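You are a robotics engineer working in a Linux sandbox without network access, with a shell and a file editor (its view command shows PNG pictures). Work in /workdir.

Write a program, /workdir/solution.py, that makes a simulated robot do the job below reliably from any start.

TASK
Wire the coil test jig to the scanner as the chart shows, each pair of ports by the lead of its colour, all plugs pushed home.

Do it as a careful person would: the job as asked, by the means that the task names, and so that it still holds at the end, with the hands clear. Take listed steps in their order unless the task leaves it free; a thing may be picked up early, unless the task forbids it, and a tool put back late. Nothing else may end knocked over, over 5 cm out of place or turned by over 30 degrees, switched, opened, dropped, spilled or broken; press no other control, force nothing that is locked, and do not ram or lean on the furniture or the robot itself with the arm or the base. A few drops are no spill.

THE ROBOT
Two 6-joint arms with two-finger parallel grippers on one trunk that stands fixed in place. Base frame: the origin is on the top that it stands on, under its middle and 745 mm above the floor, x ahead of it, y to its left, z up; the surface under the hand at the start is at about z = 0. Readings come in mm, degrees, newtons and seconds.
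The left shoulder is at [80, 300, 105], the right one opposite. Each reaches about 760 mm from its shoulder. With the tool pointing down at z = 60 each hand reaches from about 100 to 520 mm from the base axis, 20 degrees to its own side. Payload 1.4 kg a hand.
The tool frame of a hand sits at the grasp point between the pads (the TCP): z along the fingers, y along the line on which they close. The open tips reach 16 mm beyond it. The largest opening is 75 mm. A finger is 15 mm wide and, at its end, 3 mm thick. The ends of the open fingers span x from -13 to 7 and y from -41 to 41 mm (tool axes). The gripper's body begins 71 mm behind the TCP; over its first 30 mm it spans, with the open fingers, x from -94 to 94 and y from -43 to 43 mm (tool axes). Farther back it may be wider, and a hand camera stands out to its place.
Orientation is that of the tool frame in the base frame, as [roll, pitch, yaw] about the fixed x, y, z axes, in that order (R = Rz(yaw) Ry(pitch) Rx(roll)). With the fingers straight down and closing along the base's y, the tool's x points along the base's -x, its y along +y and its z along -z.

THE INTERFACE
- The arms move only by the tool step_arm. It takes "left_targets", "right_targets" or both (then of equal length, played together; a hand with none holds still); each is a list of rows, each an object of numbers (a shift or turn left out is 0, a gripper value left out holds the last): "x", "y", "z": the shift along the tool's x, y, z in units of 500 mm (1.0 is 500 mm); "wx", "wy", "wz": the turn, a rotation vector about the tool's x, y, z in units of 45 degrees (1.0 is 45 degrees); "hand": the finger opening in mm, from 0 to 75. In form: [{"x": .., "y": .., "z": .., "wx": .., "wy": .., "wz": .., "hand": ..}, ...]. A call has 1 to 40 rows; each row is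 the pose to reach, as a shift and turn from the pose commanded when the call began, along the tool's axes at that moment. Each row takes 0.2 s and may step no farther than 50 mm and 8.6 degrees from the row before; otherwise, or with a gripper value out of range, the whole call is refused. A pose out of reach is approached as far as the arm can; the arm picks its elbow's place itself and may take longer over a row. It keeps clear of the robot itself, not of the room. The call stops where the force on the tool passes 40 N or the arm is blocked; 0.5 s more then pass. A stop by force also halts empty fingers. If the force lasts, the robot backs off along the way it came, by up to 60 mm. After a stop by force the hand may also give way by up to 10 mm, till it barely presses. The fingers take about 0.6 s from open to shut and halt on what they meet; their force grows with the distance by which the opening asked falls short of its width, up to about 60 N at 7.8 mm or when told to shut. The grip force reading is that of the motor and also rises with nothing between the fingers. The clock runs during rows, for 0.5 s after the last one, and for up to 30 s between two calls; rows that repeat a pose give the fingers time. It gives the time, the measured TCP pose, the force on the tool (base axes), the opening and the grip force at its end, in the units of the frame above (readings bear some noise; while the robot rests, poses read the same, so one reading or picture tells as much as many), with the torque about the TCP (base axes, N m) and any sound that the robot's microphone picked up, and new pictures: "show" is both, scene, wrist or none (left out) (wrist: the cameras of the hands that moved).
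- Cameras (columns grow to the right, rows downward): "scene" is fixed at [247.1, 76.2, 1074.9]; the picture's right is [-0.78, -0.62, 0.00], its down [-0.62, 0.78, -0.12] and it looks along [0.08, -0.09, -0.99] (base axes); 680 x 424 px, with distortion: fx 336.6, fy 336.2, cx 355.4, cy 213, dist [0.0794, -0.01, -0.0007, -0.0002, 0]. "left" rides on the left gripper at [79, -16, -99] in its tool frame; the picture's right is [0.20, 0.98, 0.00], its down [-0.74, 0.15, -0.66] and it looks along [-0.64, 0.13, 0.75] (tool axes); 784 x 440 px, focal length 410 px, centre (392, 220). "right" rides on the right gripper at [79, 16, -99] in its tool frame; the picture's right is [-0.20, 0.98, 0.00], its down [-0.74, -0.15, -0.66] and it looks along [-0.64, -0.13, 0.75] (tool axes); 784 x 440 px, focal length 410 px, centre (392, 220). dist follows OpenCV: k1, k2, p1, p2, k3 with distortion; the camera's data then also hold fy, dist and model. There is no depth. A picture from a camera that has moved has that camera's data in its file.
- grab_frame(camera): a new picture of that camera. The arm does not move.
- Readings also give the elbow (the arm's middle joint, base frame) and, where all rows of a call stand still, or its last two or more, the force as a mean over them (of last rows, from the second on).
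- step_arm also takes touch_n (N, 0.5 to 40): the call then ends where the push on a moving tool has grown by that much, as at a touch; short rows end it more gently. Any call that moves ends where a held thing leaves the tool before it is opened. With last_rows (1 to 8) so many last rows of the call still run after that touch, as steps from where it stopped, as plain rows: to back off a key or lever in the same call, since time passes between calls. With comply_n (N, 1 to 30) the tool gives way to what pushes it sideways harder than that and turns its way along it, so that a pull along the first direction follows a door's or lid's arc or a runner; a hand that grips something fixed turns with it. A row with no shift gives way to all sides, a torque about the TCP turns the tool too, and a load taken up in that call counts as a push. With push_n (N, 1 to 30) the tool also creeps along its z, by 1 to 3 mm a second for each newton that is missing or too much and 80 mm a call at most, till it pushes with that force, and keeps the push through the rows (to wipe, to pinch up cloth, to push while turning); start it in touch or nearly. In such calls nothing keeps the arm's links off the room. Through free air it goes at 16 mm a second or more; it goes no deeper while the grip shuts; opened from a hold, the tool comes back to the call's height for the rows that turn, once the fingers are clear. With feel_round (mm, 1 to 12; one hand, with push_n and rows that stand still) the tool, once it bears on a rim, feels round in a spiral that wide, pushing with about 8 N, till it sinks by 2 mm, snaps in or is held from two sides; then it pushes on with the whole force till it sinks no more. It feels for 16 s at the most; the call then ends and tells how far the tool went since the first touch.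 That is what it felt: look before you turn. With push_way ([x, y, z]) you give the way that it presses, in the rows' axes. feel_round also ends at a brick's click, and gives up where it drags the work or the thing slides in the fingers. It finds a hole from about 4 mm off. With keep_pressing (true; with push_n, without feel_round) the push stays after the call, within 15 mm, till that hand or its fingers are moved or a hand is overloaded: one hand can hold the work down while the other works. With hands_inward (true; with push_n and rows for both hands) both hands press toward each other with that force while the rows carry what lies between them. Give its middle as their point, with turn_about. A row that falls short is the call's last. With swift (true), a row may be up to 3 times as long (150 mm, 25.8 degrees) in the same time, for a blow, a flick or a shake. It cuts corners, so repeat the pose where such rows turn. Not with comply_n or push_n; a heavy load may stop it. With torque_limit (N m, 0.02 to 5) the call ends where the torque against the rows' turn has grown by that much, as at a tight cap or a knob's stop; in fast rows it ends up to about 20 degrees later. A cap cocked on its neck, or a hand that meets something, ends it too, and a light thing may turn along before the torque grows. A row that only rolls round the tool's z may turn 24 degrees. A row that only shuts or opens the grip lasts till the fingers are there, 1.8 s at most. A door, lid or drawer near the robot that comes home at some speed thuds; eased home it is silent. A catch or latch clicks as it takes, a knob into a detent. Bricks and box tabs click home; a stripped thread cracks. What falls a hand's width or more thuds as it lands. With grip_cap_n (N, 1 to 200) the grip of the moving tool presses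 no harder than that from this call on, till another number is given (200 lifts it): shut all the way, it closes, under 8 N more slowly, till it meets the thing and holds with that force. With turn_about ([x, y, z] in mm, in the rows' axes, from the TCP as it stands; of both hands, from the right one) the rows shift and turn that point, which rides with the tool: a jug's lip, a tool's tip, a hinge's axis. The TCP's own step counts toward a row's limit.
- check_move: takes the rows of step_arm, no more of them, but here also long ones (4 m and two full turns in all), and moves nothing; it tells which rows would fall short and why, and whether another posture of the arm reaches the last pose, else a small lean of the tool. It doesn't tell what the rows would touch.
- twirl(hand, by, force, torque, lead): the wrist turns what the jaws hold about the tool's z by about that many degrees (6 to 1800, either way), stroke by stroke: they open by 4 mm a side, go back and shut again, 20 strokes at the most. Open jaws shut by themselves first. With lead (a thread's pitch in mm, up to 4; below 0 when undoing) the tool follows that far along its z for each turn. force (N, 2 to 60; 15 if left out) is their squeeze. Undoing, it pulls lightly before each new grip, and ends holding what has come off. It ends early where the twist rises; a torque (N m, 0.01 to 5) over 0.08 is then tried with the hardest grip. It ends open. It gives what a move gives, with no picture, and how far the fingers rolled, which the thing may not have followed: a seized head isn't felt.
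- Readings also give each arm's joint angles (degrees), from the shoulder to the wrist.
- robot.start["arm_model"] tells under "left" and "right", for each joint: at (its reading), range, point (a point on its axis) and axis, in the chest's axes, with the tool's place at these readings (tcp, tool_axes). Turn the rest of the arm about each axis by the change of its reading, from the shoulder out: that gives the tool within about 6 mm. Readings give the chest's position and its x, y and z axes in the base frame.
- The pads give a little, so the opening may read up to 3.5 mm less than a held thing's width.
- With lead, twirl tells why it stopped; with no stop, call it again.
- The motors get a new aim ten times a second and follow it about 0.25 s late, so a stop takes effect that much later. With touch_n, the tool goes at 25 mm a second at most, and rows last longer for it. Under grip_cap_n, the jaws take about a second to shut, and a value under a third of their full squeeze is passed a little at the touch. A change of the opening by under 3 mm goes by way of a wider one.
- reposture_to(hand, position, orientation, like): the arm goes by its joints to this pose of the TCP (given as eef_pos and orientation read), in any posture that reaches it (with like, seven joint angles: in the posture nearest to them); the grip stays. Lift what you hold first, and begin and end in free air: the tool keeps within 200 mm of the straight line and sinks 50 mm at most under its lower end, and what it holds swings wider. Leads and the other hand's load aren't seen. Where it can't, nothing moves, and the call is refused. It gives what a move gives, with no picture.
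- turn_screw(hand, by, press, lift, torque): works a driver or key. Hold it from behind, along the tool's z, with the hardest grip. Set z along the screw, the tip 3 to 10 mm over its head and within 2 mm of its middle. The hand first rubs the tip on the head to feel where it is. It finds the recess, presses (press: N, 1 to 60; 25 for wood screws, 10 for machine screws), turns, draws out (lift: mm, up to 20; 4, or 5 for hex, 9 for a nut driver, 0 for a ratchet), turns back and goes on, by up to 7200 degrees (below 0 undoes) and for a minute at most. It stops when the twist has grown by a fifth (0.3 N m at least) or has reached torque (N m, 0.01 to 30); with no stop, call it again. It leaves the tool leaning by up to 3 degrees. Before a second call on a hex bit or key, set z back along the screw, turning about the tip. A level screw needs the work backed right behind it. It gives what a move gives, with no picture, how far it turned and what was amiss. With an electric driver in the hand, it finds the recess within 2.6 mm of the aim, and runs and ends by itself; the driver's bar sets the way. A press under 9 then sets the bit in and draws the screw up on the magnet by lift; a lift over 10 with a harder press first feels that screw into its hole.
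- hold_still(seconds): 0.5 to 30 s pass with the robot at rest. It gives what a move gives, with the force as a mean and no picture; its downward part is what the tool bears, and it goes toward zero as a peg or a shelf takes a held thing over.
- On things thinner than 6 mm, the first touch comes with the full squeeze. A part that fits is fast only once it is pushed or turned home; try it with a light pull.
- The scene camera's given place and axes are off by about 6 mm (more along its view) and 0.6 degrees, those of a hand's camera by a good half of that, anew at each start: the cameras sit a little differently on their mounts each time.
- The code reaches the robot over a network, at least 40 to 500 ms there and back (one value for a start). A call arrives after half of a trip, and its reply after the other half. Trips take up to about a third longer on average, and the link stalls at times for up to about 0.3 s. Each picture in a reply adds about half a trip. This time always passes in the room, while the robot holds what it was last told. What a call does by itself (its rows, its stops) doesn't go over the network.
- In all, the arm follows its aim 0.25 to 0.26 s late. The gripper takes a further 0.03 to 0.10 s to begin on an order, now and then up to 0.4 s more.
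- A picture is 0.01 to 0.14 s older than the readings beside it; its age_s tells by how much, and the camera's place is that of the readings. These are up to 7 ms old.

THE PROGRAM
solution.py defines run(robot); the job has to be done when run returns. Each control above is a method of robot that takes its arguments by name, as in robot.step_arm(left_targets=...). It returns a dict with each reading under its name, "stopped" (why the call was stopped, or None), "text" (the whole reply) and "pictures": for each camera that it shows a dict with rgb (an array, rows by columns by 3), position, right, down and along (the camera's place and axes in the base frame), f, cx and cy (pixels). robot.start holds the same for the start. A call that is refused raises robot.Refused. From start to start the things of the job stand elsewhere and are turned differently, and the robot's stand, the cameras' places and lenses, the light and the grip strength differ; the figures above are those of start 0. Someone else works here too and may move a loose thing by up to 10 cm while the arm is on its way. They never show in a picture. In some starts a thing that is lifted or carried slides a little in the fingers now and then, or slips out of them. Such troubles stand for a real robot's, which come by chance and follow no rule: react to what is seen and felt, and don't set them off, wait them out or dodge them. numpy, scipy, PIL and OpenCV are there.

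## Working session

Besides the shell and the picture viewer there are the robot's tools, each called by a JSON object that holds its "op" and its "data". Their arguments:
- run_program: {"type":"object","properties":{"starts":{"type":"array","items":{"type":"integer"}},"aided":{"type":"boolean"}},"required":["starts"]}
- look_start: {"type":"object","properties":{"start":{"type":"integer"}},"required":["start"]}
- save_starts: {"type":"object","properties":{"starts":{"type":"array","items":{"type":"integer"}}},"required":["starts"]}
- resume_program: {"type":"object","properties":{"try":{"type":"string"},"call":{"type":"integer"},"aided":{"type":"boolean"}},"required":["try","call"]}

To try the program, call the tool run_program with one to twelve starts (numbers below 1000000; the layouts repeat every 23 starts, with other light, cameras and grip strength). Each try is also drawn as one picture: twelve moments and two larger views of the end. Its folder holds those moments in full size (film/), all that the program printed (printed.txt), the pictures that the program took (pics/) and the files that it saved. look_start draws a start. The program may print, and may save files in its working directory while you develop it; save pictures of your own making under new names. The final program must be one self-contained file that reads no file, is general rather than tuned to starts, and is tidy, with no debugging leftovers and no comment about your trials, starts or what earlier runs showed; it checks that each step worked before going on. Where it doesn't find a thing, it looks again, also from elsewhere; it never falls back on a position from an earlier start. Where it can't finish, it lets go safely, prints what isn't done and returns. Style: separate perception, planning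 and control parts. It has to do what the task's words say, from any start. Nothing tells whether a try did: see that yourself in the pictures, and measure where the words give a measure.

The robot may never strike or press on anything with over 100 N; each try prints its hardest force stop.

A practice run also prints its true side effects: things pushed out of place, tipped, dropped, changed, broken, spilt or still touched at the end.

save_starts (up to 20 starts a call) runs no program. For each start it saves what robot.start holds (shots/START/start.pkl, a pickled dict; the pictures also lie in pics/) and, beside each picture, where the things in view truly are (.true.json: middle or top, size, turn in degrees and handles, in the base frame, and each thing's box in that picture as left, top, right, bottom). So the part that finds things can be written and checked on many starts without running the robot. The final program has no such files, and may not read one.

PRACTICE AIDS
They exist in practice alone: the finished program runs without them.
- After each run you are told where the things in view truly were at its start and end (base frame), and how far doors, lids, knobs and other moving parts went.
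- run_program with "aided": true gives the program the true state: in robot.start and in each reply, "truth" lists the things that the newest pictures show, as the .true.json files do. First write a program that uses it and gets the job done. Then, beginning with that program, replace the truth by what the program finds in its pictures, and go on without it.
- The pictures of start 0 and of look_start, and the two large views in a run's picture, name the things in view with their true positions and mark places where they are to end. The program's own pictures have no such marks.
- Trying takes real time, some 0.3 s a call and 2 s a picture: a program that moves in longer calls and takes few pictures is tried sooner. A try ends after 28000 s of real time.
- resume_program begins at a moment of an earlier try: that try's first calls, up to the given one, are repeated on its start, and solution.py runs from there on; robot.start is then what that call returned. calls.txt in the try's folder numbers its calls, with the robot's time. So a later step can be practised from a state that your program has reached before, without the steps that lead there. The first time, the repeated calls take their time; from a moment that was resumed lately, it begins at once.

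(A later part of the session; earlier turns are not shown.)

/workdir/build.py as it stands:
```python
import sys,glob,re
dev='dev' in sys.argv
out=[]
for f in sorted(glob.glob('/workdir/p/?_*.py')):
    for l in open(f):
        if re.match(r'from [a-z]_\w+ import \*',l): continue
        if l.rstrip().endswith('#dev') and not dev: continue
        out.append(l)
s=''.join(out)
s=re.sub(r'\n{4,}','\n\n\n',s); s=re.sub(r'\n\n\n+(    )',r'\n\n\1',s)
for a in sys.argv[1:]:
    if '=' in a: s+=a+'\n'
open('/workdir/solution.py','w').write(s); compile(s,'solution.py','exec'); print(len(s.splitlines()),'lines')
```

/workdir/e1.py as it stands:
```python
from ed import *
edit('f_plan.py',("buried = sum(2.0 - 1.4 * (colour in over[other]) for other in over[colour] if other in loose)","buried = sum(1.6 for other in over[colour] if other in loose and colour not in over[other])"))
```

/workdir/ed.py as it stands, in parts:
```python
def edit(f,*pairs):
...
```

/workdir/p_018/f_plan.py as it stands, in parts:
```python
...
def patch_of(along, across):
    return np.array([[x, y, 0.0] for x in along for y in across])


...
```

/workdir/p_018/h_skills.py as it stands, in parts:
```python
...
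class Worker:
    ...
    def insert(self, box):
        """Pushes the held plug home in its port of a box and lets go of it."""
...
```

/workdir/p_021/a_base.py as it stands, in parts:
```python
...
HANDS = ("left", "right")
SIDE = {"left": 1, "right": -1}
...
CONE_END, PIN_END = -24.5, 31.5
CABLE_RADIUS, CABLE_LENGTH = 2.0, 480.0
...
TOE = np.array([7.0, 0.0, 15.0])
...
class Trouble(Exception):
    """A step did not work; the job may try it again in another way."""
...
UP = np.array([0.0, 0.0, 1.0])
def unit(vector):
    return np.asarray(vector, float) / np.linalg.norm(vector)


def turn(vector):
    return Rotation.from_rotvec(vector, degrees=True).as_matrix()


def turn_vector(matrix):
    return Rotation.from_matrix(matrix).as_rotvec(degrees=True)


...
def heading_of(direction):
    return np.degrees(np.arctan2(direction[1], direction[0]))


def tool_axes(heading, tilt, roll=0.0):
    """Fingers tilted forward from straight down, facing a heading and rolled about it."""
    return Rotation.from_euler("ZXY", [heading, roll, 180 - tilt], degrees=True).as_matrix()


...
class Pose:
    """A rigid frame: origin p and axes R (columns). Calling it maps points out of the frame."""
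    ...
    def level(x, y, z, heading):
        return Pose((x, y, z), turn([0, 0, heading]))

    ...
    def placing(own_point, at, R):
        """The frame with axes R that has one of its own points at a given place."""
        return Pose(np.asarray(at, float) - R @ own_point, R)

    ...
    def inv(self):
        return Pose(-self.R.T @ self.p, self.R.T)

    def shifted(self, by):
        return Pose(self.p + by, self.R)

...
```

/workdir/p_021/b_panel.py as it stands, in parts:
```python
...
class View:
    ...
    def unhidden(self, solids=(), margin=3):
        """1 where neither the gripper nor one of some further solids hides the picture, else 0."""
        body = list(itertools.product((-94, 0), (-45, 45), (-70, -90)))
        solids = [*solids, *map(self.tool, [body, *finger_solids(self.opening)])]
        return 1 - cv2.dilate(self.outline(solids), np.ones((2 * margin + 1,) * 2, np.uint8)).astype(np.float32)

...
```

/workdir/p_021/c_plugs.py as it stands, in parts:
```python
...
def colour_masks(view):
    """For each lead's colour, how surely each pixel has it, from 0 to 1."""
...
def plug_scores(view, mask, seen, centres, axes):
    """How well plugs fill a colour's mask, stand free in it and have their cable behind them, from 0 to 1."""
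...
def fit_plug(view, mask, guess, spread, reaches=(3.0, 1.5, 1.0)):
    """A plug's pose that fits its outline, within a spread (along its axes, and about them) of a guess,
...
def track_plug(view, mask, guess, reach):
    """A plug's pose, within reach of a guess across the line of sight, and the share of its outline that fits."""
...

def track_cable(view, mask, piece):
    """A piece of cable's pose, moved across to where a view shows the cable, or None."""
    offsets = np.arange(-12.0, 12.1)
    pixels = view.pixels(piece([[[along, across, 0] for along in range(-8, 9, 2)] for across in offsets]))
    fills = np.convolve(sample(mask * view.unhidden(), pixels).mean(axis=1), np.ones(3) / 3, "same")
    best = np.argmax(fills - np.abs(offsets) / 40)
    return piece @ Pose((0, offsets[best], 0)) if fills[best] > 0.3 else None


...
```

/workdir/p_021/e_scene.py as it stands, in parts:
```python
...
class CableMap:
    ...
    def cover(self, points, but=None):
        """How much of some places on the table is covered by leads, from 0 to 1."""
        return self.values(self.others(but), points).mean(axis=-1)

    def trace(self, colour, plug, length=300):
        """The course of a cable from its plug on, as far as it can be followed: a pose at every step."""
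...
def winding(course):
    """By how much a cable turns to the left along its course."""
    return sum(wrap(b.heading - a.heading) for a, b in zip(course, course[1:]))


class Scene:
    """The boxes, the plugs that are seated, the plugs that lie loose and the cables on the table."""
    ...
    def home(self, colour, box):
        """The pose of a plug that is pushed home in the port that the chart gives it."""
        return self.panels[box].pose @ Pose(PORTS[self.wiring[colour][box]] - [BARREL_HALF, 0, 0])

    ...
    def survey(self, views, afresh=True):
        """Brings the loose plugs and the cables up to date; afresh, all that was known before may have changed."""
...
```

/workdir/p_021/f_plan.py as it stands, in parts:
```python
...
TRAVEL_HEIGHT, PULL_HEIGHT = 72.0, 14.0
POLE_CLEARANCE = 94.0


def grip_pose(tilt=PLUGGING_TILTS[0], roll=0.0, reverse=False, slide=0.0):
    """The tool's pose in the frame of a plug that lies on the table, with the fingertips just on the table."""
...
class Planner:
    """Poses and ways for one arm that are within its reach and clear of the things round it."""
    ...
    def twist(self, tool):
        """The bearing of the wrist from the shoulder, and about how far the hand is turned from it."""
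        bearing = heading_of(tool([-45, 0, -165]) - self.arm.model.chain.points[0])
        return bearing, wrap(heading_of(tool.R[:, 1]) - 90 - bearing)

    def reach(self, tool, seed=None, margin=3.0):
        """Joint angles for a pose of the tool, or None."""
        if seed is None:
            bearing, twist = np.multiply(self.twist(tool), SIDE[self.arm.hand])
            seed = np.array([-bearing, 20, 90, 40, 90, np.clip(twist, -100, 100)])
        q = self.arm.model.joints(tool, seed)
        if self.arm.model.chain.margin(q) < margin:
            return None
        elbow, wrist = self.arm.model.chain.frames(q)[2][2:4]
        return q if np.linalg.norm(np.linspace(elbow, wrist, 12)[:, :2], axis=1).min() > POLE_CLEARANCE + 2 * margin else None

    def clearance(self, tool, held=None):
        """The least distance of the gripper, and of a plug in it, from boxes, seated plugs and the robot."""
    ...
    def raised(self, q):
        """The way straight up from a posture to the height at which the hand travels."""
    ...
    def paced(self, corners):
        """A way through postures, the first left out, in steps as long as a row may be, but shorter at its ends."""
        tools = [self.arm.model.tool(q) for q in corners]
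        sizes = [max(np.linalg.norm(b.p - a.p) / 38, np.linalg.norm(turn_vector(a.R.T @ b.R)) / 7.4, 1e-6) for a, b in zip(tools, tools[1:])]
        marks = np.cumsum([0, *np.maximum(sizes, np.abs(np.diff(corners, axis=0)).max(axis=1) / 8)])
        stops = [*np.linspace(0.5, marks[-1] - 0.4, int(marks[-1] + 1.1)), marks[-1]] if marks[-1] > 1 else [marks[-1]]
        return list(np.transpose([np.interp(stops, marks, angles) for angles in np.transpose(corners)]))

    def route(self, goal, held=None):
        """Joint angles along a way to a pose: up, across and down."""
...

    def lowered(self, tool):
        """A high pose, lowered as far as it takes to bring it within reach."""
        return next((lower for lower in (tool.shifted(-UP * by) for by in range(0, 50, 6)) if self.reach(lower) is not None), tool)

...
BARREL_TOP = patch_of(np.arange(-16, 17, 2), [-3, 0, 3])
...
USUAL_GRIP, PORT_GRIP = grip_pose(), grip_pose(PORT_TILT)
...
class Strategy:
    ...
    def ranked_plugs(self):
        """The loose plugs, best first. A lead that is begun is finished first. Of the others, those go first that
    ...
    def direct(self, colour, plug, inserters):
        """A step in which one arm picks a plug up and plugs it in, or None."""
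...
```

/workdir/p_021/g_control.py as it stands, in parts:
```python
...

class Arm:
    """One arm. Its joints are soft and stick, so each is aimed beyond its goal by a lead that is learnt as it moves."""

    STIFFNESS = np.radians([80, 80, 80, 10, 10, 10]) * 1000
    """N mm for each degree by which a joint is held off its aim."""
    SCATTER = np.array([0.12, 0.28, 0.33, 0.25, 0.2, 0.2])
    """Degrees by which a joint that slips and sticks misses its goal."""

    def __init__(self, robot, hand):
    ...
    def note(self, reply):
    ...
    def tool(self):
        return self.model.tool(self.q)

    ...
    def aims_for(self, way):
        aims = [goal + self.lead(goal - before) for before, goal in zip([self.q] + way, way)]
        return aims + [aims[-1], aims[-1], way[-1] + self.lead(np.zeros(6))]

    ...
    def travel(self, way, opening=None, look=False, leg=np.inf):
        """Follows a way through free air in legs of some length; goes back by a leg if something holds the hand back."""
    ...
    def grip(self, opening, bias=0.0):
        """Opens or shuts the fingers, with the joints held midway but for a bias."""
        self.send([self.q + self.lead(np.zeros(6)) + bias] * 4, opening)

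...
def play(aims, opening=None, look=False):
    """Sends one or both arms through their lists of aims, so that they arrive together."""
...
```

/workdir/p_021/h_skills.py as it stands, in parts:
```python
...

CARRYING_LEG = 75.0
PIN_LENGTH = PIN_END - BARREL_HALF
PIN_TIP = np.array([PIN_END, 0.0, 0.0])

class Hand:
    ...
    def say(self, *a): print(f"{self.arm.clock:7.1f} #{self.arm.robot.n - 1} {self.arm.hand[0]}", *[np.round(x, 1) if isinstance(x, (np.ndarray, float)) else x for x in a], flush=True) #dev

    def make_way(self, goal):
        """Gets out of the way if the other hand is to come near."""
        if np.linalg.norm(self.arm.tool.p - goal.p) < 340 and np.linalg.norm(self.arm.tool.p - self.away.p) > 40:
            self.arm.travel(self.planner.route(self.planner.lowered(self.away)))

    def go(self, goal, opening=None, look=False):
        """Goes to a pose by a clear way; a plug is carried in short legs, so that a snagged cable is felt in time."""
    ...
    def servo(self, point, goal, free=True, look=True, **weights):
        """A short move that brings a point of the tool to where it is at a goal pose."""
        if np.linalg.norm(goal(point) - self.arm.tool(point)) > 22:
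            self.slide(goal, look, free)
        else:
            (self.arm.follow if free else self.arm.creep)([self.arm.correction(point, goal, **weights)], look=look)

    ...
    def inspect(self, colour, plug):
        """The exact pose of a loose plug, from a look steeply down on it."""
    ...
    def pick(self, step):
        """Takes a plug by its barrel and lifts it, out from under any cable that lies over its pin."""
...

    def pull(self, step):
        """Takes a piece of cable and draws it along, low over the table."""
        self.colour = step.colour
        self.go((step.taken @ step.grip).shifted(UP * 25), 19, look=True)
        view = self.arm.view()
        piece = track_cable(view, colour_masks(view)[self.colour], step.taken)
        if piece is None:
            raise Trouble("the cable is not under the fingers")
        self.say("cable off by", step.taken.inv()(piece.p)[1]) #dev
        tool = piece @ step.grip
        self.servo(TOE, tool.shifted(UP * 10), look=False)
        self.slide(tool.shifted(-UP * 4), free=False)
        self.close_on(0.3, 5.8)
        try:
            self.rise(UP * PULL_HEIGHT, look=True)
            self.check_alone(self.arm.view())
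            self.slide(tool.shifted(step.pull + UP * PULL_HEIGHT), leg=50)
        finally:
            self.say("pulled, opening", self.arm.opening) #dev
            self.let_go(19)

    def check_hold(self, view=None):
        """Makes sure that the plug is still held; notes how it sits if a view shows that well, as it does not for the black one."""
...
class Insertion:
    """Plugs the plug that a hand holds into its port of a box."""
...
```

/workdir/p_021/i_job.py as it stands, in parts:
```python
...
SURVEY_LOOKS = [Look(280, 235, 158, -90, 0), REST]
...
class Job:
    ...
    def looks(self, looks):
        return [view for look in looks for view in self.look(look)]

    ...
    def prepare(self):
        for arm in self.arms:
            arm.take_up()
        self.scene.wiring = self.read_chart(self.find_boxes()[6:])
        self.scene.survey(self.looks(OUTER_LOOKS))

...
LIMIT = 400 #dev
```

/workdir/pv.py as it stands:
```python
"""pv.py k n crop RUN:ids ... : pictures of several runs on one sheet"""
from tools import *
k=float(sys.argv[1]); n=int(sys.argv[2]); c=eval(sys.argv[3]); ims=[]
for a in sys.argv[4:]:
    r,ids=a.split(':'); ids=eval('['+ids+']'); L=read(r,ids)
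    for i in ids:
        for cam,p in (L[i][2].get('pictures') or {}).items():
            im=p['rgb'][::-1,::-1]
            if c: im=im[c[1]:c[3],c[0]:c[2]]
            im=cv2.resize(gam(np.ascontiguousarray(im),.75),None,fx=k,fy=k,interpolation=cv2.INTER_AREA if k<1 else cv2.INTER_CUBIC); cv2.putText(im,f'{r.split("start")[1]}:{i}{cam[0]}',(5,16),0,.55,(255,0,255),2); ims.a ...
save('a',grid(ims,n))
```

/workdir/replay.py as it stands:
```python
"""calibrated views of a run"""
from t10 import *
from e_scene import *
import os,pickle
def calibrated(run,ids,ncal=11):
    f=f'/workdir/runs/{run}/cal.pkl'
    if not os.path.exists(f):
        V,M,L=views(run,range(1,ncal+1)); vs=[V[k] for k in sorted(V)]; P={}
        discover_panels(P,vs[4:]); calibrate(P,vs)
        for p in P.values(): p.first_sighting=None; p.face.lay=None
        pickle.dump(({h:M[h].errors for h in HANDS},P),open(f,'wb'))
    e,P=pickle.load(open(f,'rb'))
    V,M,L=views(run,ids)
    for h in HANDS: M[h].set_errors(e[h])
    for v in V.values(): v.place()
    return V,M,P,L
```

```bash
cd /workdir; export OMP_NUM_THREADS=1; python - <<'E'
from ed import edit
edit('f_plan.py',
("""            bearing, twist = np.multiply(self.twist(tool), SIDE[self.arm.hand])
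            seed = np.array([-bearing, 20, 90, 40, 90, np.clip(twist, -100, 100)])
""","""            bearing, side = self.twist(tool)[0], SIDE[self.arm.hand]
            pitch, yaw, roll = Rotation.from_matrix(turn(-UP * bearing) @ tool.R @ tool_axes(0, 0).T).as_euler("YXZ", degrees=True)
            seed = np.array([-side * bearing, 15, 90, np.clip(75 + pitch, -60, 80), 90 + side * yaw, np.clip(side * roll, -100, 100)])
"""),
("""    def lowered(self, tool):""",
'''    def aloft(self, x, y, z):
        """A pose that faces away from the shoulder and turns a plug's pin up as it gets higher."""
        bearing = heading_of([x, y, z] - self.arm.model.chain.points[0])
        return Pose((x, y, z), tool_axes(bearing, np.interp(z, (150, 300, 500, HOIST_HEIGHT), (44, 58, 95, 130))))

    def hoist(self, over):
        """Joint angles along a way up above a point, and on to where a lead is hung for the other hand."""
        side = SIDE[self.arm.hand]
        x, y = np.clip(over[0], 230, 300), side * np.clip(side * over[1], -60, 220)
        up = [self.arm.q] + self.raised(self.arm.q)
        poses = [self.aloft(x, y, z) for z in (200, 300, 400, 500, 600, HOIST_HEIGHT)]
        poses += [self.aloft(*place, HOIST_HEIGHT) for place in np.linspace((x, y), HANG_PLACE * [1, side], 4)[1:]]
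        corners = [self.reach(pose, margin=1.5) for pose in poses]
        if any(q is None for q in corners):
            raise Trouble("the lead cannot be hoisted")
        return self.paced(up + corners[:6]), self.paced(corners[5:])

    def lowered(self, tool):'''),
("""POLE_CLEARANCE = 94.0
""","""POLE_CLEARANCE = 94.0
HOIST_HEIGHT, HANG_PLACE, HANG_FACING = 660.0, np.array([260.0, -50.0]), -66.0
\"\"\"Where the left hand hangs a lead, and the heading from which the right hand comes to its lower plug; mirrored for the right hand.\"\"\"
"""))
edit('c_plugs.py',
("""def track_cable(view""",
'''def search_plug(view, mask, guess, shifts, spread):
    """A plug's pose, at the best of some shifts from a guess, and its score."""
    seen = view.unhidden()
    scores = plug_scores(view, mask, seen, guess.p + shifts, np.tile(guess.R[:, 0], (len(shifts), 1)))
    plug = fit_plug(view, mask, guess.shifted(shifts[scores.argmax()]), spread)[0]
    return plug, plug_scores(view, mask, seen, plug.p, plug.R[:, 0])[0]


def track_cable(view'''))
edit('h_skills.py',
("""        if np.linalg.norm(self.arm.tool.p - goal.p) < 340 and""","""        if self.held is None and np.linalg.norm(self.arm.tool.p - goal.p) < 340 and"""),
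("""    def pull(self, step):""",
'''    def hoist(self, over):
        """Lifts a lead by the plug in the fingers until it hangs free; gives where its other plug should be."""
        up, across = self.planner.hoist(over)
        self.partner.make_way(self.arm.model.tool(up[0]))
        self.arm.travel(up, leg=2 * CARRYING_LEG)
        self.check_hold()
        self.say("hoisted", self.arm.tool.p, self.arm.force) #dev
        self.arm.travel(resampled([self.arm.q] + across, 12))
        self.check_hold()
        place = self.arm.tool(self.held([CONE_END, 0, 0])) - UP * (CABLE_LENGTH - CONE_END)
        return Pose(place, turn(UP * HANG_FACING * SIDE[self.arm.hand]) @ turn([0, 90, 0]))

    def catch(self, colour, guess):
        """Takes the plug that hangs from the other hand."""
        side, self.colour = SIDE[self.arm.hand], colour
        self.go(Pose(guess.p * [1, 1, 0] + [20, 170 * side, 158], tool_axes(-90 * side, 5)), CATCH_OPENING, look=True)
        view = self.arm.view()
        plug, score = search_plug(view, colour_masks(view)[colour], guess, patch_of(range(-100, 61, 3), range(-60, 61, 2)) @ guess.R.T, [4, 4, 10, 0.01, 2, 5])
        self.say("hanging", guess.p, guess.inv()(plug.p), turn_vector(guess.R.T @ plug.R), "score", round(float(score), 2)) #dev
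        for _ in range(PEEKS): #dev
            self.arm.note(self.arm.robot.step_arm(**{self.arm.hand + "_targets": [{}]}, show="both" if _ == 0 else "wrist")); view = self.arm.view() #dev
            plug, score = search_plug(view, colour_masks(view)[colour], guess, patch_of(range(-100, 61, 3), range(-60, 61, 2)) @ guess.R.T, [4, 4, 10, 0.01, 2, 5]) #dev
            self.say("hanging", guess.inv()(plug.p), turn_vector(guess.R.T @ plug.R), "score", round(float(score), 2)) #dev
        if score < 0.4:
            raise Trouble("no plug hangs from the lead")
        plug, ray = Pose(plug.p, guess.R), unit(plug.p - view.camera.p)
        self.go(plug @ Pose((-25, 0, 50)) @ CATCH_GRIP, look=True)
        view = self.arm.view()
        shifts = np.array([ray * depth + plug.R[:, 1] * across for depth in range(-40, 41, 2) for across in range(-20, 21, 2)])
        seen, score = search_plug(view, colour_masks(view)[colour], plug, shifts, [2, 4, 4, 0.01, 2, 2])
        self.say("from above", plug.inv()(seen.p), turn_vector(plug.R.T @ seen.R), "score", round(float(score), 2)) #dev
        plug = Pose(seen.p, guess.R)
        for tries, height in enumerate((24, 9, 0, 0, 0, 0, 0, 0)):
            self.servo(TOE, plug @ Pose((0, 0, height)) @ CATCH_GRIP)
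            view = self.arm.view()
            seen, share = track_plug(view, colour_masks(view)[colour], plug, 8)
            moved = plug.inv()(seen.p) #dev
            if share > 0.3:
                plug = Pose(seen.p, guess.R)
            miss = plug.inv()(self.arm.tool(TOE)) - CATCH_GRIP(TOE)
            self.say("catch", moved, turn_vector(plug.R.T @ seen.R), "share", round(share, 2), "miss", miss) #dev
            if share > 0.3 and np.all(np.abs(miss) < np.array([2.5, 6, 2]) + 0.3 * max(tries - 3, 0)):
                break
        else:
            raise Trouble("the fingers do not get round the hanging plug")
        seen = self.arm.tool.inv() @ plug
        self.arm.grip(0)
        self.say("gripped", self.arm.opening) #dev
        self.width = self.arm.opening
        if not 9.5 < self.width < 12.5:
            raise Trouble("the fingers did not close on the hanging plug")
        self.held = Pose(seen.p * [1, 0, 1], CATCH_GRIP.R.T @ turn([0, turn_vector(CATCH_GRIP.R @ seen.R)[1], 0]))
        self.arm.picture = None
        self.check_hold(self.arm.view())

    def pull(self, step):'''),
("""CARRYING_LEG = 75.0
""","""CARRYING_LEG = 75.0
CATCH_OPENING, CATCH_GRIP = 36.0, Pose((-7.5, 0, -7)) @ Pose.placing(TOE, (0, 0, 0), PORT_GRIP.R)
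"""))
edit('g_control.py',
("""class Arm:""",
'''def resampled(way, count):
    """A way through postures, the first left out, in some number of steps that get shorter toward its ends."""
    stops = (len(way) - 1) * (1 - np.cos(np.pi * np.arange(1, count + 1) / count)) / 2
    return list(np.transpose([np.interp(stops, range(len(way)), angles) for angles in np.transpose(way)]))


class Arm:'''))
E
cat > p/j_exp.py <<'E'
from i_job import *


def together(hands, goals):
    ways = [[hand.arm.q] + hand.planner.route(goal, hand.held) for hand, goal in zip(hands, goals)]
    count = int(1.5 * max(map(len, ways)))
    play({hand.arm: hand.arm.aims_for(resampled(way, count)) for hand, way in zip(hands, ways)}, look=True)


def run(robot):
    import sys; sys.path.insert(0, '/workdir/src'); from rec import Rec; robot = Rec(robot); out, sys.stdout = sys.stdout, open('dev.txt', 'w', buffering=1)
    job = Job(robot); scene = job.scene
    peek = lambda: robot.grab_frame(camera="scene")
    try:
        job.prepare()
        while job.arms[0].clock < LIMIT:
            scene.survey(job.looks(SURVEY_LOOKS))
            job.say("loose", ' '.join(c[:3] + ''.join('(%d,%d,%d;%.2f)' % (*p.p[:2], p.heading, s) for p, s in f) for c, f in scene.loose.items() if f))
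            for colour, plug in job.strategy.ranked_plugs():
                pairs = [("left", "jig"), ("right", "scanner")]
                step = job.strategy.direct(colour, plug, pairs)
                if step and scene.cables.cover(plug(BARREL_TOP)[None], but=colour)[0] < .1: break
            first = job.hands[step.hand]; second = first.partner; side = SIDE[step.hand]
            plug = first.inspect(colour, plug)
            step = job.strategy.direct(colour, plug, [(step.hand, step.box)]) or step
            job.say("step", step.hand, colour, plug.p, plug.heading, "winding", winding(scene.cables.trace(colour, plug)))
            first.pick(step)
            second.catch(colour, first.hoist(plug([-110, 0, 0])))
            peek()
            first.go(first.planner.aloft(260, 230 * side, 330)); peek()
            y = scene.home(colour, step.box).p[1]
            together([first, second], [Pose((300, y - 300 * side * k, 230), PORT_GRIP.R) for k in (0, 1)]); peek()
            for hand in (first, second): hand.check_hold(hand.arm.view())
            for hand in (first, second):
                box = dict(pairs)[hand.arm.hand]
                Insertion(hand, box).run()
                scene.seated.add((colour, box)); job.say("SEATED", colour, box)
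        scene.survey(job.looks(SURVEY_LOOKS)); job.say("loose")
    except Trouble as trouble:
        job.say("TROUBLE", trouble); peek()
    sys.stdout = out
    print("seated", len(scene.seated), "at", max(a.clock for a in job.arms))
PEEKS = 3
E
cat > x2.py <<'E'
from evo import *
from j_exp import *
import types
V,M,P=survey(0); sc=Scene(); sc.panels=P
pl={h:Planner(types.SimpleNamespace(hand=h,model=M[h]),sc) for h in HANDS}
for h in HANDS:
    s=SIDE[h]; p=pl[h]; o=pl[HANDS[h=='left']]
    for x,y,hd in ((390,0,-90),(200,80,-70),(300,250,-90),(150,100,-60),(330,-100,0)):
        plug=Pose.level(x,s*y,40,s*hd); p.arm.q=p.reach(plug@USUAL_GRIP)
        if p.arm.q is None: print('no',x,y); continue
        a,b=p.hoist(plug([-110,0,0])); print(h,x,y,len(a),len(b),a[-1].round(),b[-1].round(),min(p.clearance(p.arm.model.tool(q)) for q in a).round())
    p.arm.q=b[-1]; t=p.arm.model.tool(b[-1])@USUAL_GRIP.inv(); place=t([CONE_END,0,0])-UP*(CABLE_LENGTH-CONE_END); print(place)
    g=Pose(place, turn(UP * HANG_FACING * s) @ turn([0, 90, 0]))
    o.arm.q=o.reach(Pose(g.p * [1, 1, 0] + [20, -170 * s, 158], tool_axes(90 * s, 5))); print(o.arm.q.round())
    w=o.route(g@Pose((-25,0,50))@CATCH_GRIP); print(len(w),w[-1].round(),[int(np.linalg.norm(o.arm.model.tool(q)(o.points)[:,:2]-place[:2],axis=1).min()) for q in w])
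    o.arm.q=o.reach(g@CATCH_GRIP); print(o.arm.q.round())
    w=p.route(p.aloft(260,230*s,330)); print(len(w),[int(np.linalg.norm(p.arm.model.tool(q).p-place)) for q in w]); p.arm.q=w[-1]
    for y in (-90,100,372):
        ws=[[k.arm.q]+k.route(Pose((300,s*y-300*s*i,230),PORT_GRIP.R)) for i,k in enumerate((p,o))]; n=int(1.5*max(map(len,ws)))
        print(y,n,[int(np.linalg.norm(p.arm.model.tool(a).p-o.arm.model.tool(b).p)) for a,b in zip(*[resampled(w,n) for w in ws])])
E
python x2.py
```

```text
left 390 0 22 6 [ 38. -19.  75.  -5.  90.   0.] [ 59.  -1.  63. -10.  90.   0.] 6.0
left 200 80 20 8 [ 34. -33.  78.   7.  90.   0.] [ 59.  -1.  63. -10.  90.   0.] 15.0
left 300 250 29 9 [ 19. -27.  78.   1.  90.   0.] [ 59.  -1.  63. -10.  90.   0.] 71.0
left 150 100 20 8 [ 32. -34.  77.   8.  90.   0.] [ 59.  -1.  63. -10.  90.   0.] -15.0
left 330 -100 24 1 [ 64.  -2.  64. -10.  90.   0.] [ 59.  -1.  63. -10.  90.   0.] 81.0
[264.2  -57.36 143.32]
[ 24.  -4. 100.  84.  86. -66.]
23 [ 10.  12. 100.  86.  45.  68.] [79, 73, 68, 66, 66, 67, 71, 76, 82, 86, 88, 86, 82, 75, 68, 62, 54, 48, 43, 40, 40, 43, 44]
[ 19.   8. 110.  69.  43.  82.]
14 [504, 482, 461, 441, 421, 403, 387, 373, 362, 353, 346, 343, 342, 342]Traceback (most recent call last):
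  File "/workdir/x2.py", line 19, in <module>
    ws=[[k.arm.q]+k.route(Pose((300,s*y-300*s*i,230),PORT_GRIP.R)) for i,k in enumerate((p,o))]; n=int(1.5*max(map(len,ws)))
                  ~~~~~~~^^^^^^^^^^^^^^^^^^^^^^^^^^^^^^^^^^^^^^^^^
  File "/workdir/p/f_plan.py", line 117, in route
    raise Trouble("a pose is out of reach")
a_base.Trouble: a pose is out of reach
```

```bash
cd /workdir; export OMP_NUM_THREADS=1; sed -i 's/HOIST_HEIGHT, HANG_PLACE, HANG_FACING = 660.0, np.array(\[260.0, -50.0\]), -66.0/HOIST_HEIGHT, HANG_PLACE, HANG_FACING = 630.0, np.array([260.0, -40.0]), -72.0/; s/(44, 58, 95, 130)/(44, 58, 97, 128)/; s/for z in (200, 300, 400, 500, 600, HOIST_HEIGHT)/for z in (200, 300, 400, 480, 560, HOIST_HEIGHT)/' p/f_plan.py
sed -i 's/Pose((300, y - 300 \* side \* k, 230), PORT_GRIP.R)/Pose((340, y - 300 * side * k, 230), PORT_GRIP.R)/' p/j_exp.py; sed -i 's/Pose((300,s\*y-300/Pose((340,s*y-300/' x2.py; python x2.py
```

```text
left 390 0 22 6 [ 38. -24.  84.  -8.  90.   0.] [ 59.  -8.  75. -14.  90.   0.] 6.0
left 200 80 20 8 [ 34. -38.  86.   5.  90.   0.] [ 59.  -8.  75. -14.  90.   0.] 15.0
left 300 250 28 9 [ 19. -32.  86.  -1.  90.   0.] [ 59.  -8.  75. -14.  90.   0.] 72.0
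left 150 100 20 8 [ 32. -39.  86.   6.  90.   0.] [ 59.  -8.  75. -14.  90.   0.] -15.0
left 330 -100 23 1 [ 64.  -7.  74. -14.  90.   0.] [ 59.  -8.  75. -14.  90.   0.] 81.0
[264.08 -46.93 113.03]
[ 26.  -3.  99.  84.  86. -64.]
24 [ 11.   7. 113.  71.  43.  78.] [79, 73, 69, 66, 66, 68, 72, 77, 83, 87, 89, 88, 84, 78, 71, 65, 58, 52, 46, 42, 40, 41, 43, 44]
[ 21.   5. 120.  53.  43.  94.]
13 [505, 483, 462, 441, 422, 404, 389, 376, 366, 358, 353, 351, 351]Traceback (most recent call last):
  File "/workdir/x2.py", line 19, in <module>
    ws=[[k.arm.q]+k.route(Pose((340,s*y-300*s*i,230),PORT_GRIP.R)) for i,k in enumerate((p,o))]; n=int(1.5*max(map(len,ws)))
                  ~~~~~~~^^^^^^^^^^^^^^^^^^^^^^^^^^^^^^^^^^^^^^^^^
  File "/workdir/p/f_plan.py", line 117, in route
    raise Trouble("a pose is out of reach")
a_base.Trouble: a pose is out of reach
```

```bash
cd /workdir; export OMP_NUM_THREADS=1; cat > x3.py <<'E'
from evo import *
from j_exp import *
import types
V,M,P=survey(0); sc=Scene(); sc.panels=P
p=Planner(types.SimpleNamespace(hand='left',model=M['left']),sc)
for hd in (0,-20,-40):
  print('heading',hd)
  for y in (-90,-40,0,100,200,300,400):
    print(y,[ ''.join('x' if p.reach(Pose((x,y,z),tool_axes(hd,t))) is not None else '.' for x in range(260,401,20)) for z,t in ((150,42),(200,42),(230,42),(230,52))])
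E
python x3.py
```

```text
heading 0
-90 ['xxxxxxxx', 'xxxxxxx.', '........', 'xxxxxxxx']
-40 ['xxxxxxxx', 'xxxxxxxx', 'xxxxxxxx', 'xxxxxxxx']
0 ['xxxxxxxx', 'xxxxxxxx', 'xxxxxxxx', 'xxxxxxxx']
100 ['xxxxxxxx', 'xxxxxxxx', 'xxxxxxxx', 'xxxxxxxx']
200 ['xxxxxxxx', 'xxxxxxxx', 'xxxxxxxx', 'xxxxxxxx']
300 ['xxxxxxxx', 'xxxxxxxx', 'xxxxxxxx', 'xxxxxxxx']
400 ['xxxxxxxx', 'xxxxxxxx', 'xxxxxxxx', 'xxxxxxxx']
heading -20
-90 ['xxxxxxxx', 'xxxxxxxx', 'xxxxxxxx', 'xxxxxxxx']
-40 ['xxxxxxxx', 'xxxxxxxx', 'xxxxxxxx', 'xxxxxxxx']
0 ['xxxxxxxx', 'xxxxxxxx', 'xxxxxxxx', 'xxxxxxxx']
100 ['xxxxxxxx', 'xxxxxxxx', 'xxxxxxxx', 'xxxxxxxx']
200 ['xxxxxxxx', 'xxxxxxxx', 'xxxxxxxx', 'xxxxxxxx']
300 ['xxxxxxxx', 'xxxxxxxx', 'xxxxxxxx', 'xxxxxxxx']
400 ['xxxxxxxx', 'xxxxxxxx', 'xxxxxxxx', 'xxxxxxxx']
heading -40
-90 ['xxxxxxxx', 'xxxxxxxx', 'xxxxxxxx', 'xxxxxxxx']
-40 ['xxxxxxxx', 'xxxxxxxx', 'xxxxxxxx', 'xxxxxxxx']
0 ['xxxxxxxx', 'xxxxxxxx', 'xxxxxxxx', 'xxxxxxxx']
100 ['xxxxxxxx', 'xxxxxxxx', 'xxxxxxxx', 'xxxxxxxx']
200 ['xxxxxxxx', 'xxxxxxxx', 'xxxxxxxx', 'xxxxxxxx']
300 ['xxxxxxxx', 'xxxxxxxx', 'xxxxxxxx', 'xxxxxxxx']
400 ['xxxxxxxx', '.xxxxxxx', '....xxxx', '...xxxxx']
```

```bash
cd /workdir; export OMP_NUM_THREADS=1; sed -i 's/Pose((340, y - 300 \* side \* k, 230), PORT_GRIP.R)/Pose((320, y - 300 * side * k, 220), tool_axes(0, 50))/' p/j_exp.py; sed -i 's/Pose((340,s\*y-300\*s\*i,230),PORT_GRIP.R)/Pose((320,s*y-300*s*i,220),tool_axes(0,50))/' x2.py; python x2.py | tail -16; python build.py dev LIMIT=100; python lint.py
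```

```text
-90 30 [351, 351, 351, 350, 351, 352, 351, 350, 348, 345, 341, 336, 330, 323, 317, 312, 307, 302, 297, 293, 291, 290, 290, 291, 295, 299, 299, 299, 299, 299]
100 28 [351, 350, 349, 348, 347, 345, 344, 340, 336, 332, 327, 321, 315, 309, 304, 299, 294, 290, 288, 286, 286, 290, 295, 298, 299, 299, 299, 299]
372 27 [351, 350, 350, 350, 348, 347, 345, 343, 341, 339, 337, 334, 331, 328, 323, 319, 315, 312, 310, 308, 304, 301, 298, 299, 299, 299, 300]
right 390 0 22 6 [ 37. -23.  84.  -8.  91.  -1.] [ 58.  -7.  75. -14.  91.  -1.] 8.0
right 200 80 20 8 [ 34. -38.  86.   5.  91.  -1.] [ 58.  -7.  75. -14.  91.  -1.] 14.0
right 300 250 28 9 [ 18. -31.  86.  -1.  91.  -1.] [ 58.  -7.  75. -14.  91.  -1.] 72.0
right 150 100 20 8 [ 31. -39.  86.   6.  91.  -1.] [ 58.  -7.  75. -14.  91.  -1.] -15.0
right 330 -100 23 1 [ 63.  -7.  74. -14.  91.  -1.] [ 58.  -7.  75. -14.  91.  -1.] 81.0
[264.08  46.93 113.03]
[ 27.  -3.  99.  82.  86. -64.]
24 [ 11.   6. 113.  69.  42.  81.] [79, 73, 69, 66, 66, 68, 72, 77, 82, 87, 89, 88, 84, 78, 71, 65, 58, 52, 46, 42, 40, 41, 43, 44]
[ 22.   5. 121.  52.  42.  97.]
13 [505, 483, 462, 441, 422, 404, 389, 376, 366, 358, 353, 351, 351]
-90 30 [351, 351, 351, 350, 351, 352, 351, 350, 348, 345, 341, 336, 329, 323, 317, 312, 307, 302, 297, 293, 291, 290, 290, 291, 295, 299, 299, 299, 299, 300]
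100 28 [350, 350, 349, 348, 346, 345, 344, 340, 336, 331, 326, 321, 315, 309, 303, 298, 294, 290, 287, 286, 286, 290, 295, 298, 299, 299, 299, 299]
372 27 [351, 350, 350, 350, 348, 347, 345, 343, 341, 339, 337, 334, 331, 328, 324, 319, 316, 312, 310, 308, 304, 301, 298, 299, 299, 299, 300]
2094 lines
unknown attrs {'grab_frame', 'Refused', 'hold_still', 'reposture_to', 'step_arm'}
unused ['GLIMPSE']
```

{"op": "run_program", "data": {"starts": [3,12,1,16], "aided": true}}

```text
start 3: the program ran to its end; ended at 79 s after 26 calls; force stops 0; side effects: red lead a is still touched; picture: runs/022_start3/film.png
truly, at the start (base frame, mm): coil scanner middle [498.0, -160.0, 58.0], turned -90.0 degrees; red lead middle [359.0, -184.0, 4.0]; red plug middle [380.0, -48.0, 6.0], turned 127.0 degrees; red plug middle [407.0, -51.0, 6.0], turned -7.0 degrees; yellow lead middle [294.0, -253.0, 4.0]; yellow plug middle [352.0, -122.0, 6.0], turned -29.0 degrees; yellow plug middle [376.0, -136.0, 6.0], turned -22.0 degrees; blue lead middle [212.0, 135.0, 2.0]; blue plug middle [261.0, 1.0, 6.0], turned -174.0 degrees; blue plug middle [231.0, -7.0, 6.0], turned 11.0 degrees; green lead middle [358.0, 172.0, 2.0]; green plug middle [372.0, 29.0, 6.0], turned -171.0 degrees; green plug middle [344.0, 29.0, 6.0], turned -1.0 degrees; orange lead middle [223.0, 152.0, 5.0]; orange plug middle [165.0, 26.0, 6.0], turned 145.0 degrees; orange plug middle [147.0, 27.0, 6.0], turned 153.0 degrees
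truly, at the end (base frame, mm): coil scanner middle [498.0, -160.0, 58.0], turned -90.0 degrees; red lead middle [311.0, -154.0, 178.0]; red plug middle [311.0, -151.0, 388.0], turned 29.0 degrees; red plug middle [249.0, -160.0, 8.0], turned -108.0 degrees; yellow lead middle [293.0, -253.0, 4.0]; yellow plug middle [352.0, -123.0, 6.0], turned -32.0 degrees; yellow plug middle [376.0, -136.0, 6.0], turned -22.0 degrees; blue lead middle [212.0, 135.0, 2.0]; blue plug middle [261.0, 1.0, 6.0], turned -174.0 degrees; blue plug middle [231.0, -7.0, 6.0], turned 11.0 degrees; green lead middle [358.0, 172.0, 2.0]; green plug middle [372.0, 29.0, 6.0], turned -171.0 degrees; green plug middle [344.0, 29.0, 6.0], turned -1.0 degrees; orange lead middle [223.0, 152.0, 5.0]; orange plug middle [165.0, 26.0, 6.0], turned 145.0 degrees; orange plug middle [147.0, 27.0, 6.0], turned 153.0 degrees
seated 0 at 79.1

start 12: the program ran to its end; ended at 88 s after 31 calls; force stops 0; side effects: green lead b is still touched; picture: runs/022_start12/film.png
truly, at the start (base frame, mm): coil scanner middle [497.0, -10.0, 58.0], turned -90.0 degrees; red lead middle [318.0, -20.0, 6.0]; red plug middle [341.0, 119.0, 6.0], turned -8.0 degrees; red plug middle [369.0, 114.0, 6.0], turned -9.0 degrees; yellow lead middle [270.0, -180.0, 4.0]; yellow plug middle [343.0, -56.0, 6.0], turned 148.0 degrees; yellow plug middle [365.0, -72.0, 6.0], turned 147.0 degrees; blue lead middle [168.0, 299.0, 2.0]; blue plug middle [242.0, 176.0, 6.0], turned -82.0 degrees; blue plug middle [216.0, 164.0, 6.0], turned 21.0 degrees; green lead middle [378.0, 383.0, 2.0]; green plug middle [392.0, 240.0, 6.0], turned -173.0 degrees; green plug middle [364.0, 240.0, 6.0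], turned -3.0 degrees; orange lead middle [267.0, 397.0, 2.0]; orange plug middle [278.0, 254.0, 6.0], turned -164.0 degrees; orange plug middle [249.0, 255.0, 6.0], turned -5.0 degrees
truly, at the end (base frame, mm): coil scanner middle [497.0, -10.0, 58.0], turned -90.0 degrees; red lead middle [318.0, -20.0, 6.0]; red plug middle [341.0, 119.0, 6.0], turned -8.0 degrees; red plug middle [369.0, 114.0, 6.0], turned -9.0 degrees; yellow lead middle [270.0, -180.0, 4.0]; yellow plug middle [343.0, -56.0, 6.0], turned 148.0 degrees; blue lead middle [168.0, 299.0, 2.0]; blue plug middle [242.0, 176.0, 6.0], turned -99.0 degrees; blue plug middle [216.0, 164.0, 6.0], turned 21.0 degrees; green lead middle [252.0, -53.0, 372.0]; green plug middle [256.0, -50.0, 108.0], turned -54.0 degrees; green plug middle [255.0, -54.0, 636.0], turned -51.0 degrees; orange lead middle [267.0, 397.0, 2.0]; orange plug middle [278.0, 254.0, 6.0], turned -164.0 degrees; orange plug middle [249.0, 255.0, 6.0], turned -1.0 degrees; purple lead middle [321.0, 395.0, 2.0]
seated 0 at 87.5

start 1: the program ran to its end; ended at 88 s after 27 calls; force stops 0; side effects: yellow lead a is still touched; picture: runs/022_start1/film.png
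truly, at the start (base frame, mm): coil scanner middle [497.0, -210.0, 58.0], turned -90.0 degrees; red lead middle [303.0, -221.0, 4.0]; red plug middle [260.0, -84.0, 6.0], turned 3.0 degrees; red plug middle [289.0, -83.0, 6.0], turned 4.0 degrees; yellow lead middle [368.0, -338.0, 3.0]; yellow plug middle [379.0, -213.0, 6.0], turned 32.0 degrees; yellow plug middle [406.0, -204.0, 6.0], turned -164.0 degrees; blue lead middle [114.0, 68.0, 2.0]; blue plug middle [190.0, -53.0, 6.0], turned -80.0 degrees; blue plug middle [165.0, -66.0, 6.0], turned 22.0 degrees; green lead middle [396.0, 114.0, 2.0]; green plug middle [391.0, -31.0, 6.0], turned 167.0 degrees; green plug middle [364.0, -22.0, 6.0], turned -18.0 degrees; orange lead middle [281.0, 166.0, 3.0]; orange plug middle [275.0, 23.0, 6.0], turned -7.0 degrees; orange plug middle [246.0, 26.0, 6.0], turned -10.0 degrees
truly, at the end (base frame, mm): coil scanner middle [498.0, -210.0, 58.0], turned -90.0 degrees; red lead middle [292.0, -216.0, 6.0]; red plug middle [262.0, -74.0, 6.0], turned -5.0 degrees; red plug middle [289.0, -81.0, 6.0], turned 4.0 degrees; yellow lead middle [265.0, -175.0, 200.0]; yellow plug middle [313.0, -213.0, 424.0], turned 12.0 degrees; yellow plug middle [323.0, -244.0, 7.0], turned 40.0 degrees; blue lead middle [114.0, 68.0, 2.0]; blue plug middle [190.0, -53.0, 6.0], turned -80.0 degrees; blue plug middle [165.0, -66.0, 6.0], turned 22.0 degrees; green lead middle [396.0, 114.0, 2.0]; green plug middle [391.0, -31.0, 6.0], turned 167.0 degrees; green plug middle [364.0, -22.0, 6.0], turned -18.0 degrees; orange lead middle [281.0, 166.0, 3.0]; orange plug middle [275.0, 23.0, 6.0], turned -7.0 degrees; orange plug middle [246.0, 26.0, 6.0], turned -10.0 degrees
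seated 0 at 86.9

start 16: the program ran to its end; ended at 90 s after 31 calls; force stops 0; side effects: yellow lead a is still touched; picture: runs/022_start16/film.png
truly, at the start (base frame, mm): coil scanner middle [497.0, -110.0, 58.0], turned -90.0 degrees; red lead middle [234.0, -104.0, 2.0]; red plug middle [280.0, 32.0, 6.0], turned 145.0 degrees; red plug middle [305.0, 20.0, 6.0], turned -19.0 degrees; yellow lead middle [404.0, -305.0, 2.0]; yellow plug middle [390.0, -163.0, 6.0], turned 15.0 degrees; yellow plug middle [418.0, -162.0, 6.0], turned 177.0 degrees; blue lead middle [224.0, 176.0, 2.0]; blue plug middle [202.0, 34.0, 6.0], turned -46.0 degrees; blue plug middle [178.0, 49.0, 6.0], turned -35.0 degrees; green lead middle [380.0, 233.0, 2.0]; green plug middle [395.0, 90.0, 6.0], turned -170.0 degrees; green plug middle [367.0, 89.0, 6.0], turned -3.0 degrees; orange lead middle [259.0, 370.0, 2.0]; orange plug middle [284.0, 229.0, 6.0], turned -176.0 degrees; orange plug middle [256.0, 227.0, 6.0], turned 0.0 degrees
truly, at the end (base frame, mm): coil scanner middle [498.0, -110.0, 58.0], turned -90.0 degrees; red lead middle [234.0, -104.0, 2.0]; red plug middle [280.0, 32.0, 6.0], turned 145.0 degrees; red plug middle [305.0, 20.0, 6.0], turned -19.0 degrees; yellow lead middle [258.0, 45.0, 381.0]; yellow plug middle [263.0, 46.0, 642.0], turned 50.0 degrees; yellow plug middle [260.0, 41.0, 119.0], turned 55.0 degrees; blue lead middle [224.0, 176.0, 2.0]; blue plug middle [202.0, 34.0, 6.0], turned -46.0 degrees; blue plug middle [178.0, 49.0, 6.0], turned -35.0 degrees; green lead middle [380.0, 233.0, 2.0]; green plug middle [395.0, 90.0, 6.0], turned -170.0 degrees; green plug middle [367.0, 89.0, 6.0], turned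 -3.0 degrees; orange lead middle [259.0, 370.0, 2.0]; orange plug middle [284.0, 229.0, 6.0], turned -176.0 degrees; orange plug middle [256.0, 227.0, 6.0], turned 0.0 degrees
seated 0 at 89.1
```

```bash
cd /workdir; export OMP_NUM_THREADS=1; for s in 3 12 1 16; do echo == $s; tail -n +4 runs/022_start$s/dev.txt | cut -c1-170; done; python pv.py .8 3 None 022_start12:26,27,28,29,30 022_start16:26,27,30 022_start3:26 022_start1:27
```

```text
== 3
   59.9 #15 r inspect [([403.0, -59.0, 6.0], 81, 0.94), ([375.0, -55.0, 6.0], 82, 0.93)]
   59.9 #15 r step right red [374.9 -54.7   5.6] 81.8 winding 158.0
   63.1 #16 r track [ 2.8 -0.8  1. ] share 0.9 miss [-7.2  4.5 19.3]
   64.8 #17 r track [1.3 0.6 0. ] share 0.9 miss [-1.7  0.3 10.8]
   66.8 #18 r track [-0.5  0.2  0.2] share 0.8 miss [-0.2 -0.7  3. ]
   68.5 #19 r gripped 10.8
   70.4 #20 r   held [-2.6 -0.8  0.6] [-0.   0.7 -1.4] share 0.4 w 10.8
   lag 16 True
   79.1 #25 r TROUBLE something holds the hand back
== 12
   58.5 #15 l inspect [([400.0, 240.0, 5.0], -89, 0.95), ([372.0, 240.0, 6.0], -90, 0.94)]
   58.5 #15 l step left green [372.1 240.1   5.5] -90.0 winding -180.0
   61.7 #16 l track [ 3.9  0.7 -1.2] share 0.9 miss [-6.8 -3.8 24.6]
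   63.3 #17 l track [ 0.6 -0.2 -0.1] share 0.9 miss [-2.8  2.5 11.9]
   65.6 #18 l track [ 0.6 -0.   0.1] share 0.8 miss [-1.   0.3  2.6]
   67.2 #19 l gripped 11.0
   69.0 #20 l   held [-0.3  0.7  1. ] [-0.  -0.6  0.4] share 0.6 w 11.0
   lag 14 True
   78.7 #25 l hoisted [301.6 219.8 627. ] [-1.3 -1.3  1.3]
   84.4 #27 r hanging [268.9 -52.  106.9] [-85.  10.  -0.] [0. 0. 0.] score 0.2
   85.4 #28 r hanging [-85.  12.  -0.] [0. 0. 0.] score 0.2
   86.5 #29 r hanging [-85.  12.  -0.] [0. 0. 0.] score 0.2
   87.5 #30 r hanging [-85.  12.  -0.] [0. 0. 0.] score 0.2
   87.5 #30 r TROUBLE no plug hangs from the lead
== 1
   62.5 #15 r inspect [([398.0, -210.0, 6.0], 107, 0.94), ([371.0, -218.0, 6.0], 108, 0.94)]
   62.5 #15 r step right yellow [ 371.4 -218.4    6. ] 107.8 winding 139.0
   65.9 #16 r track [ 2.9  1.6 -1.3] share 0.9 miss [-2.7  1.8 24.4]
   67.7 #17 r track [0.6 0.2 0.5] share 0.9 miss [-1.9  1.   9.4]
   69.9 #18 r track [-0.2 -0.1 -0.4] share 0.9 miss [ 1.  -1.3  5.7]
   72.0 #19 r track [-0.6  0.   0.1] share 0.9 miss [ 1.5 -1.4  5.6]
   73.8 #20 r gripped 10.8
   75.8 #21 r   held [ 0.1 -1.8 -0.1] [-0.   1.1 -2.8] share 0.6 w 10.8
   lag 9 True
   lag 16 True
   86.9 #26 r TROUBLE something holds the hand back
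== 16
   59.4 #15 r inspect [([399.0, -156.0, 6.0], 92, 0.94), ([427.0, -155.0, 6.0], 90, 0.94)]
   59.4 #15 r step right yellow [ 398.8 -155.6    5.9] 91.7 winding 188.0
   62.6 #16 r track [ 1.  -1.1 -2.5] share 0.9 miss [-4.1  3.6 23.9]
   64.4 #17 r track [ 1.8 -0.  -0.3] share 0.9 miss [-4.8 -2.4 11.6]
   66.7 #18 r track [ 0.5  0.3 -0. ] share 0.9 miss [-1.6 -0.3  1.9]
   68.3 #19 r gripped 10.9
   70.1 #20 r   held [ 0.7 -0.2  0.2] [ 0.   0.2 -0.2] share 0.6 w 10.9
   lag 11 True
   80.2 #25 r hoisted [ 302.6 -218.   627.3] [1.3 0.8 1.9]
   85.9 #27 l hanging [267.8  50.8 108.4] [-11.  -21.9  -1.6] [-0.  -0.4 -4.5] score 0.9
   86.9 #28 l hanging [-79. -26.  -0.] [0. 0. 0.] score 0.2
   88.0 #29 l hanging [-79. -26.  -0.] [0. 0. 0.] score 0.2
   89.1 #30 l hanging [-79. -26.  -0.] [0. 0. 0.] score 0.2
   89.1 #30 l TROUBLE no plug hangs from the lead
```

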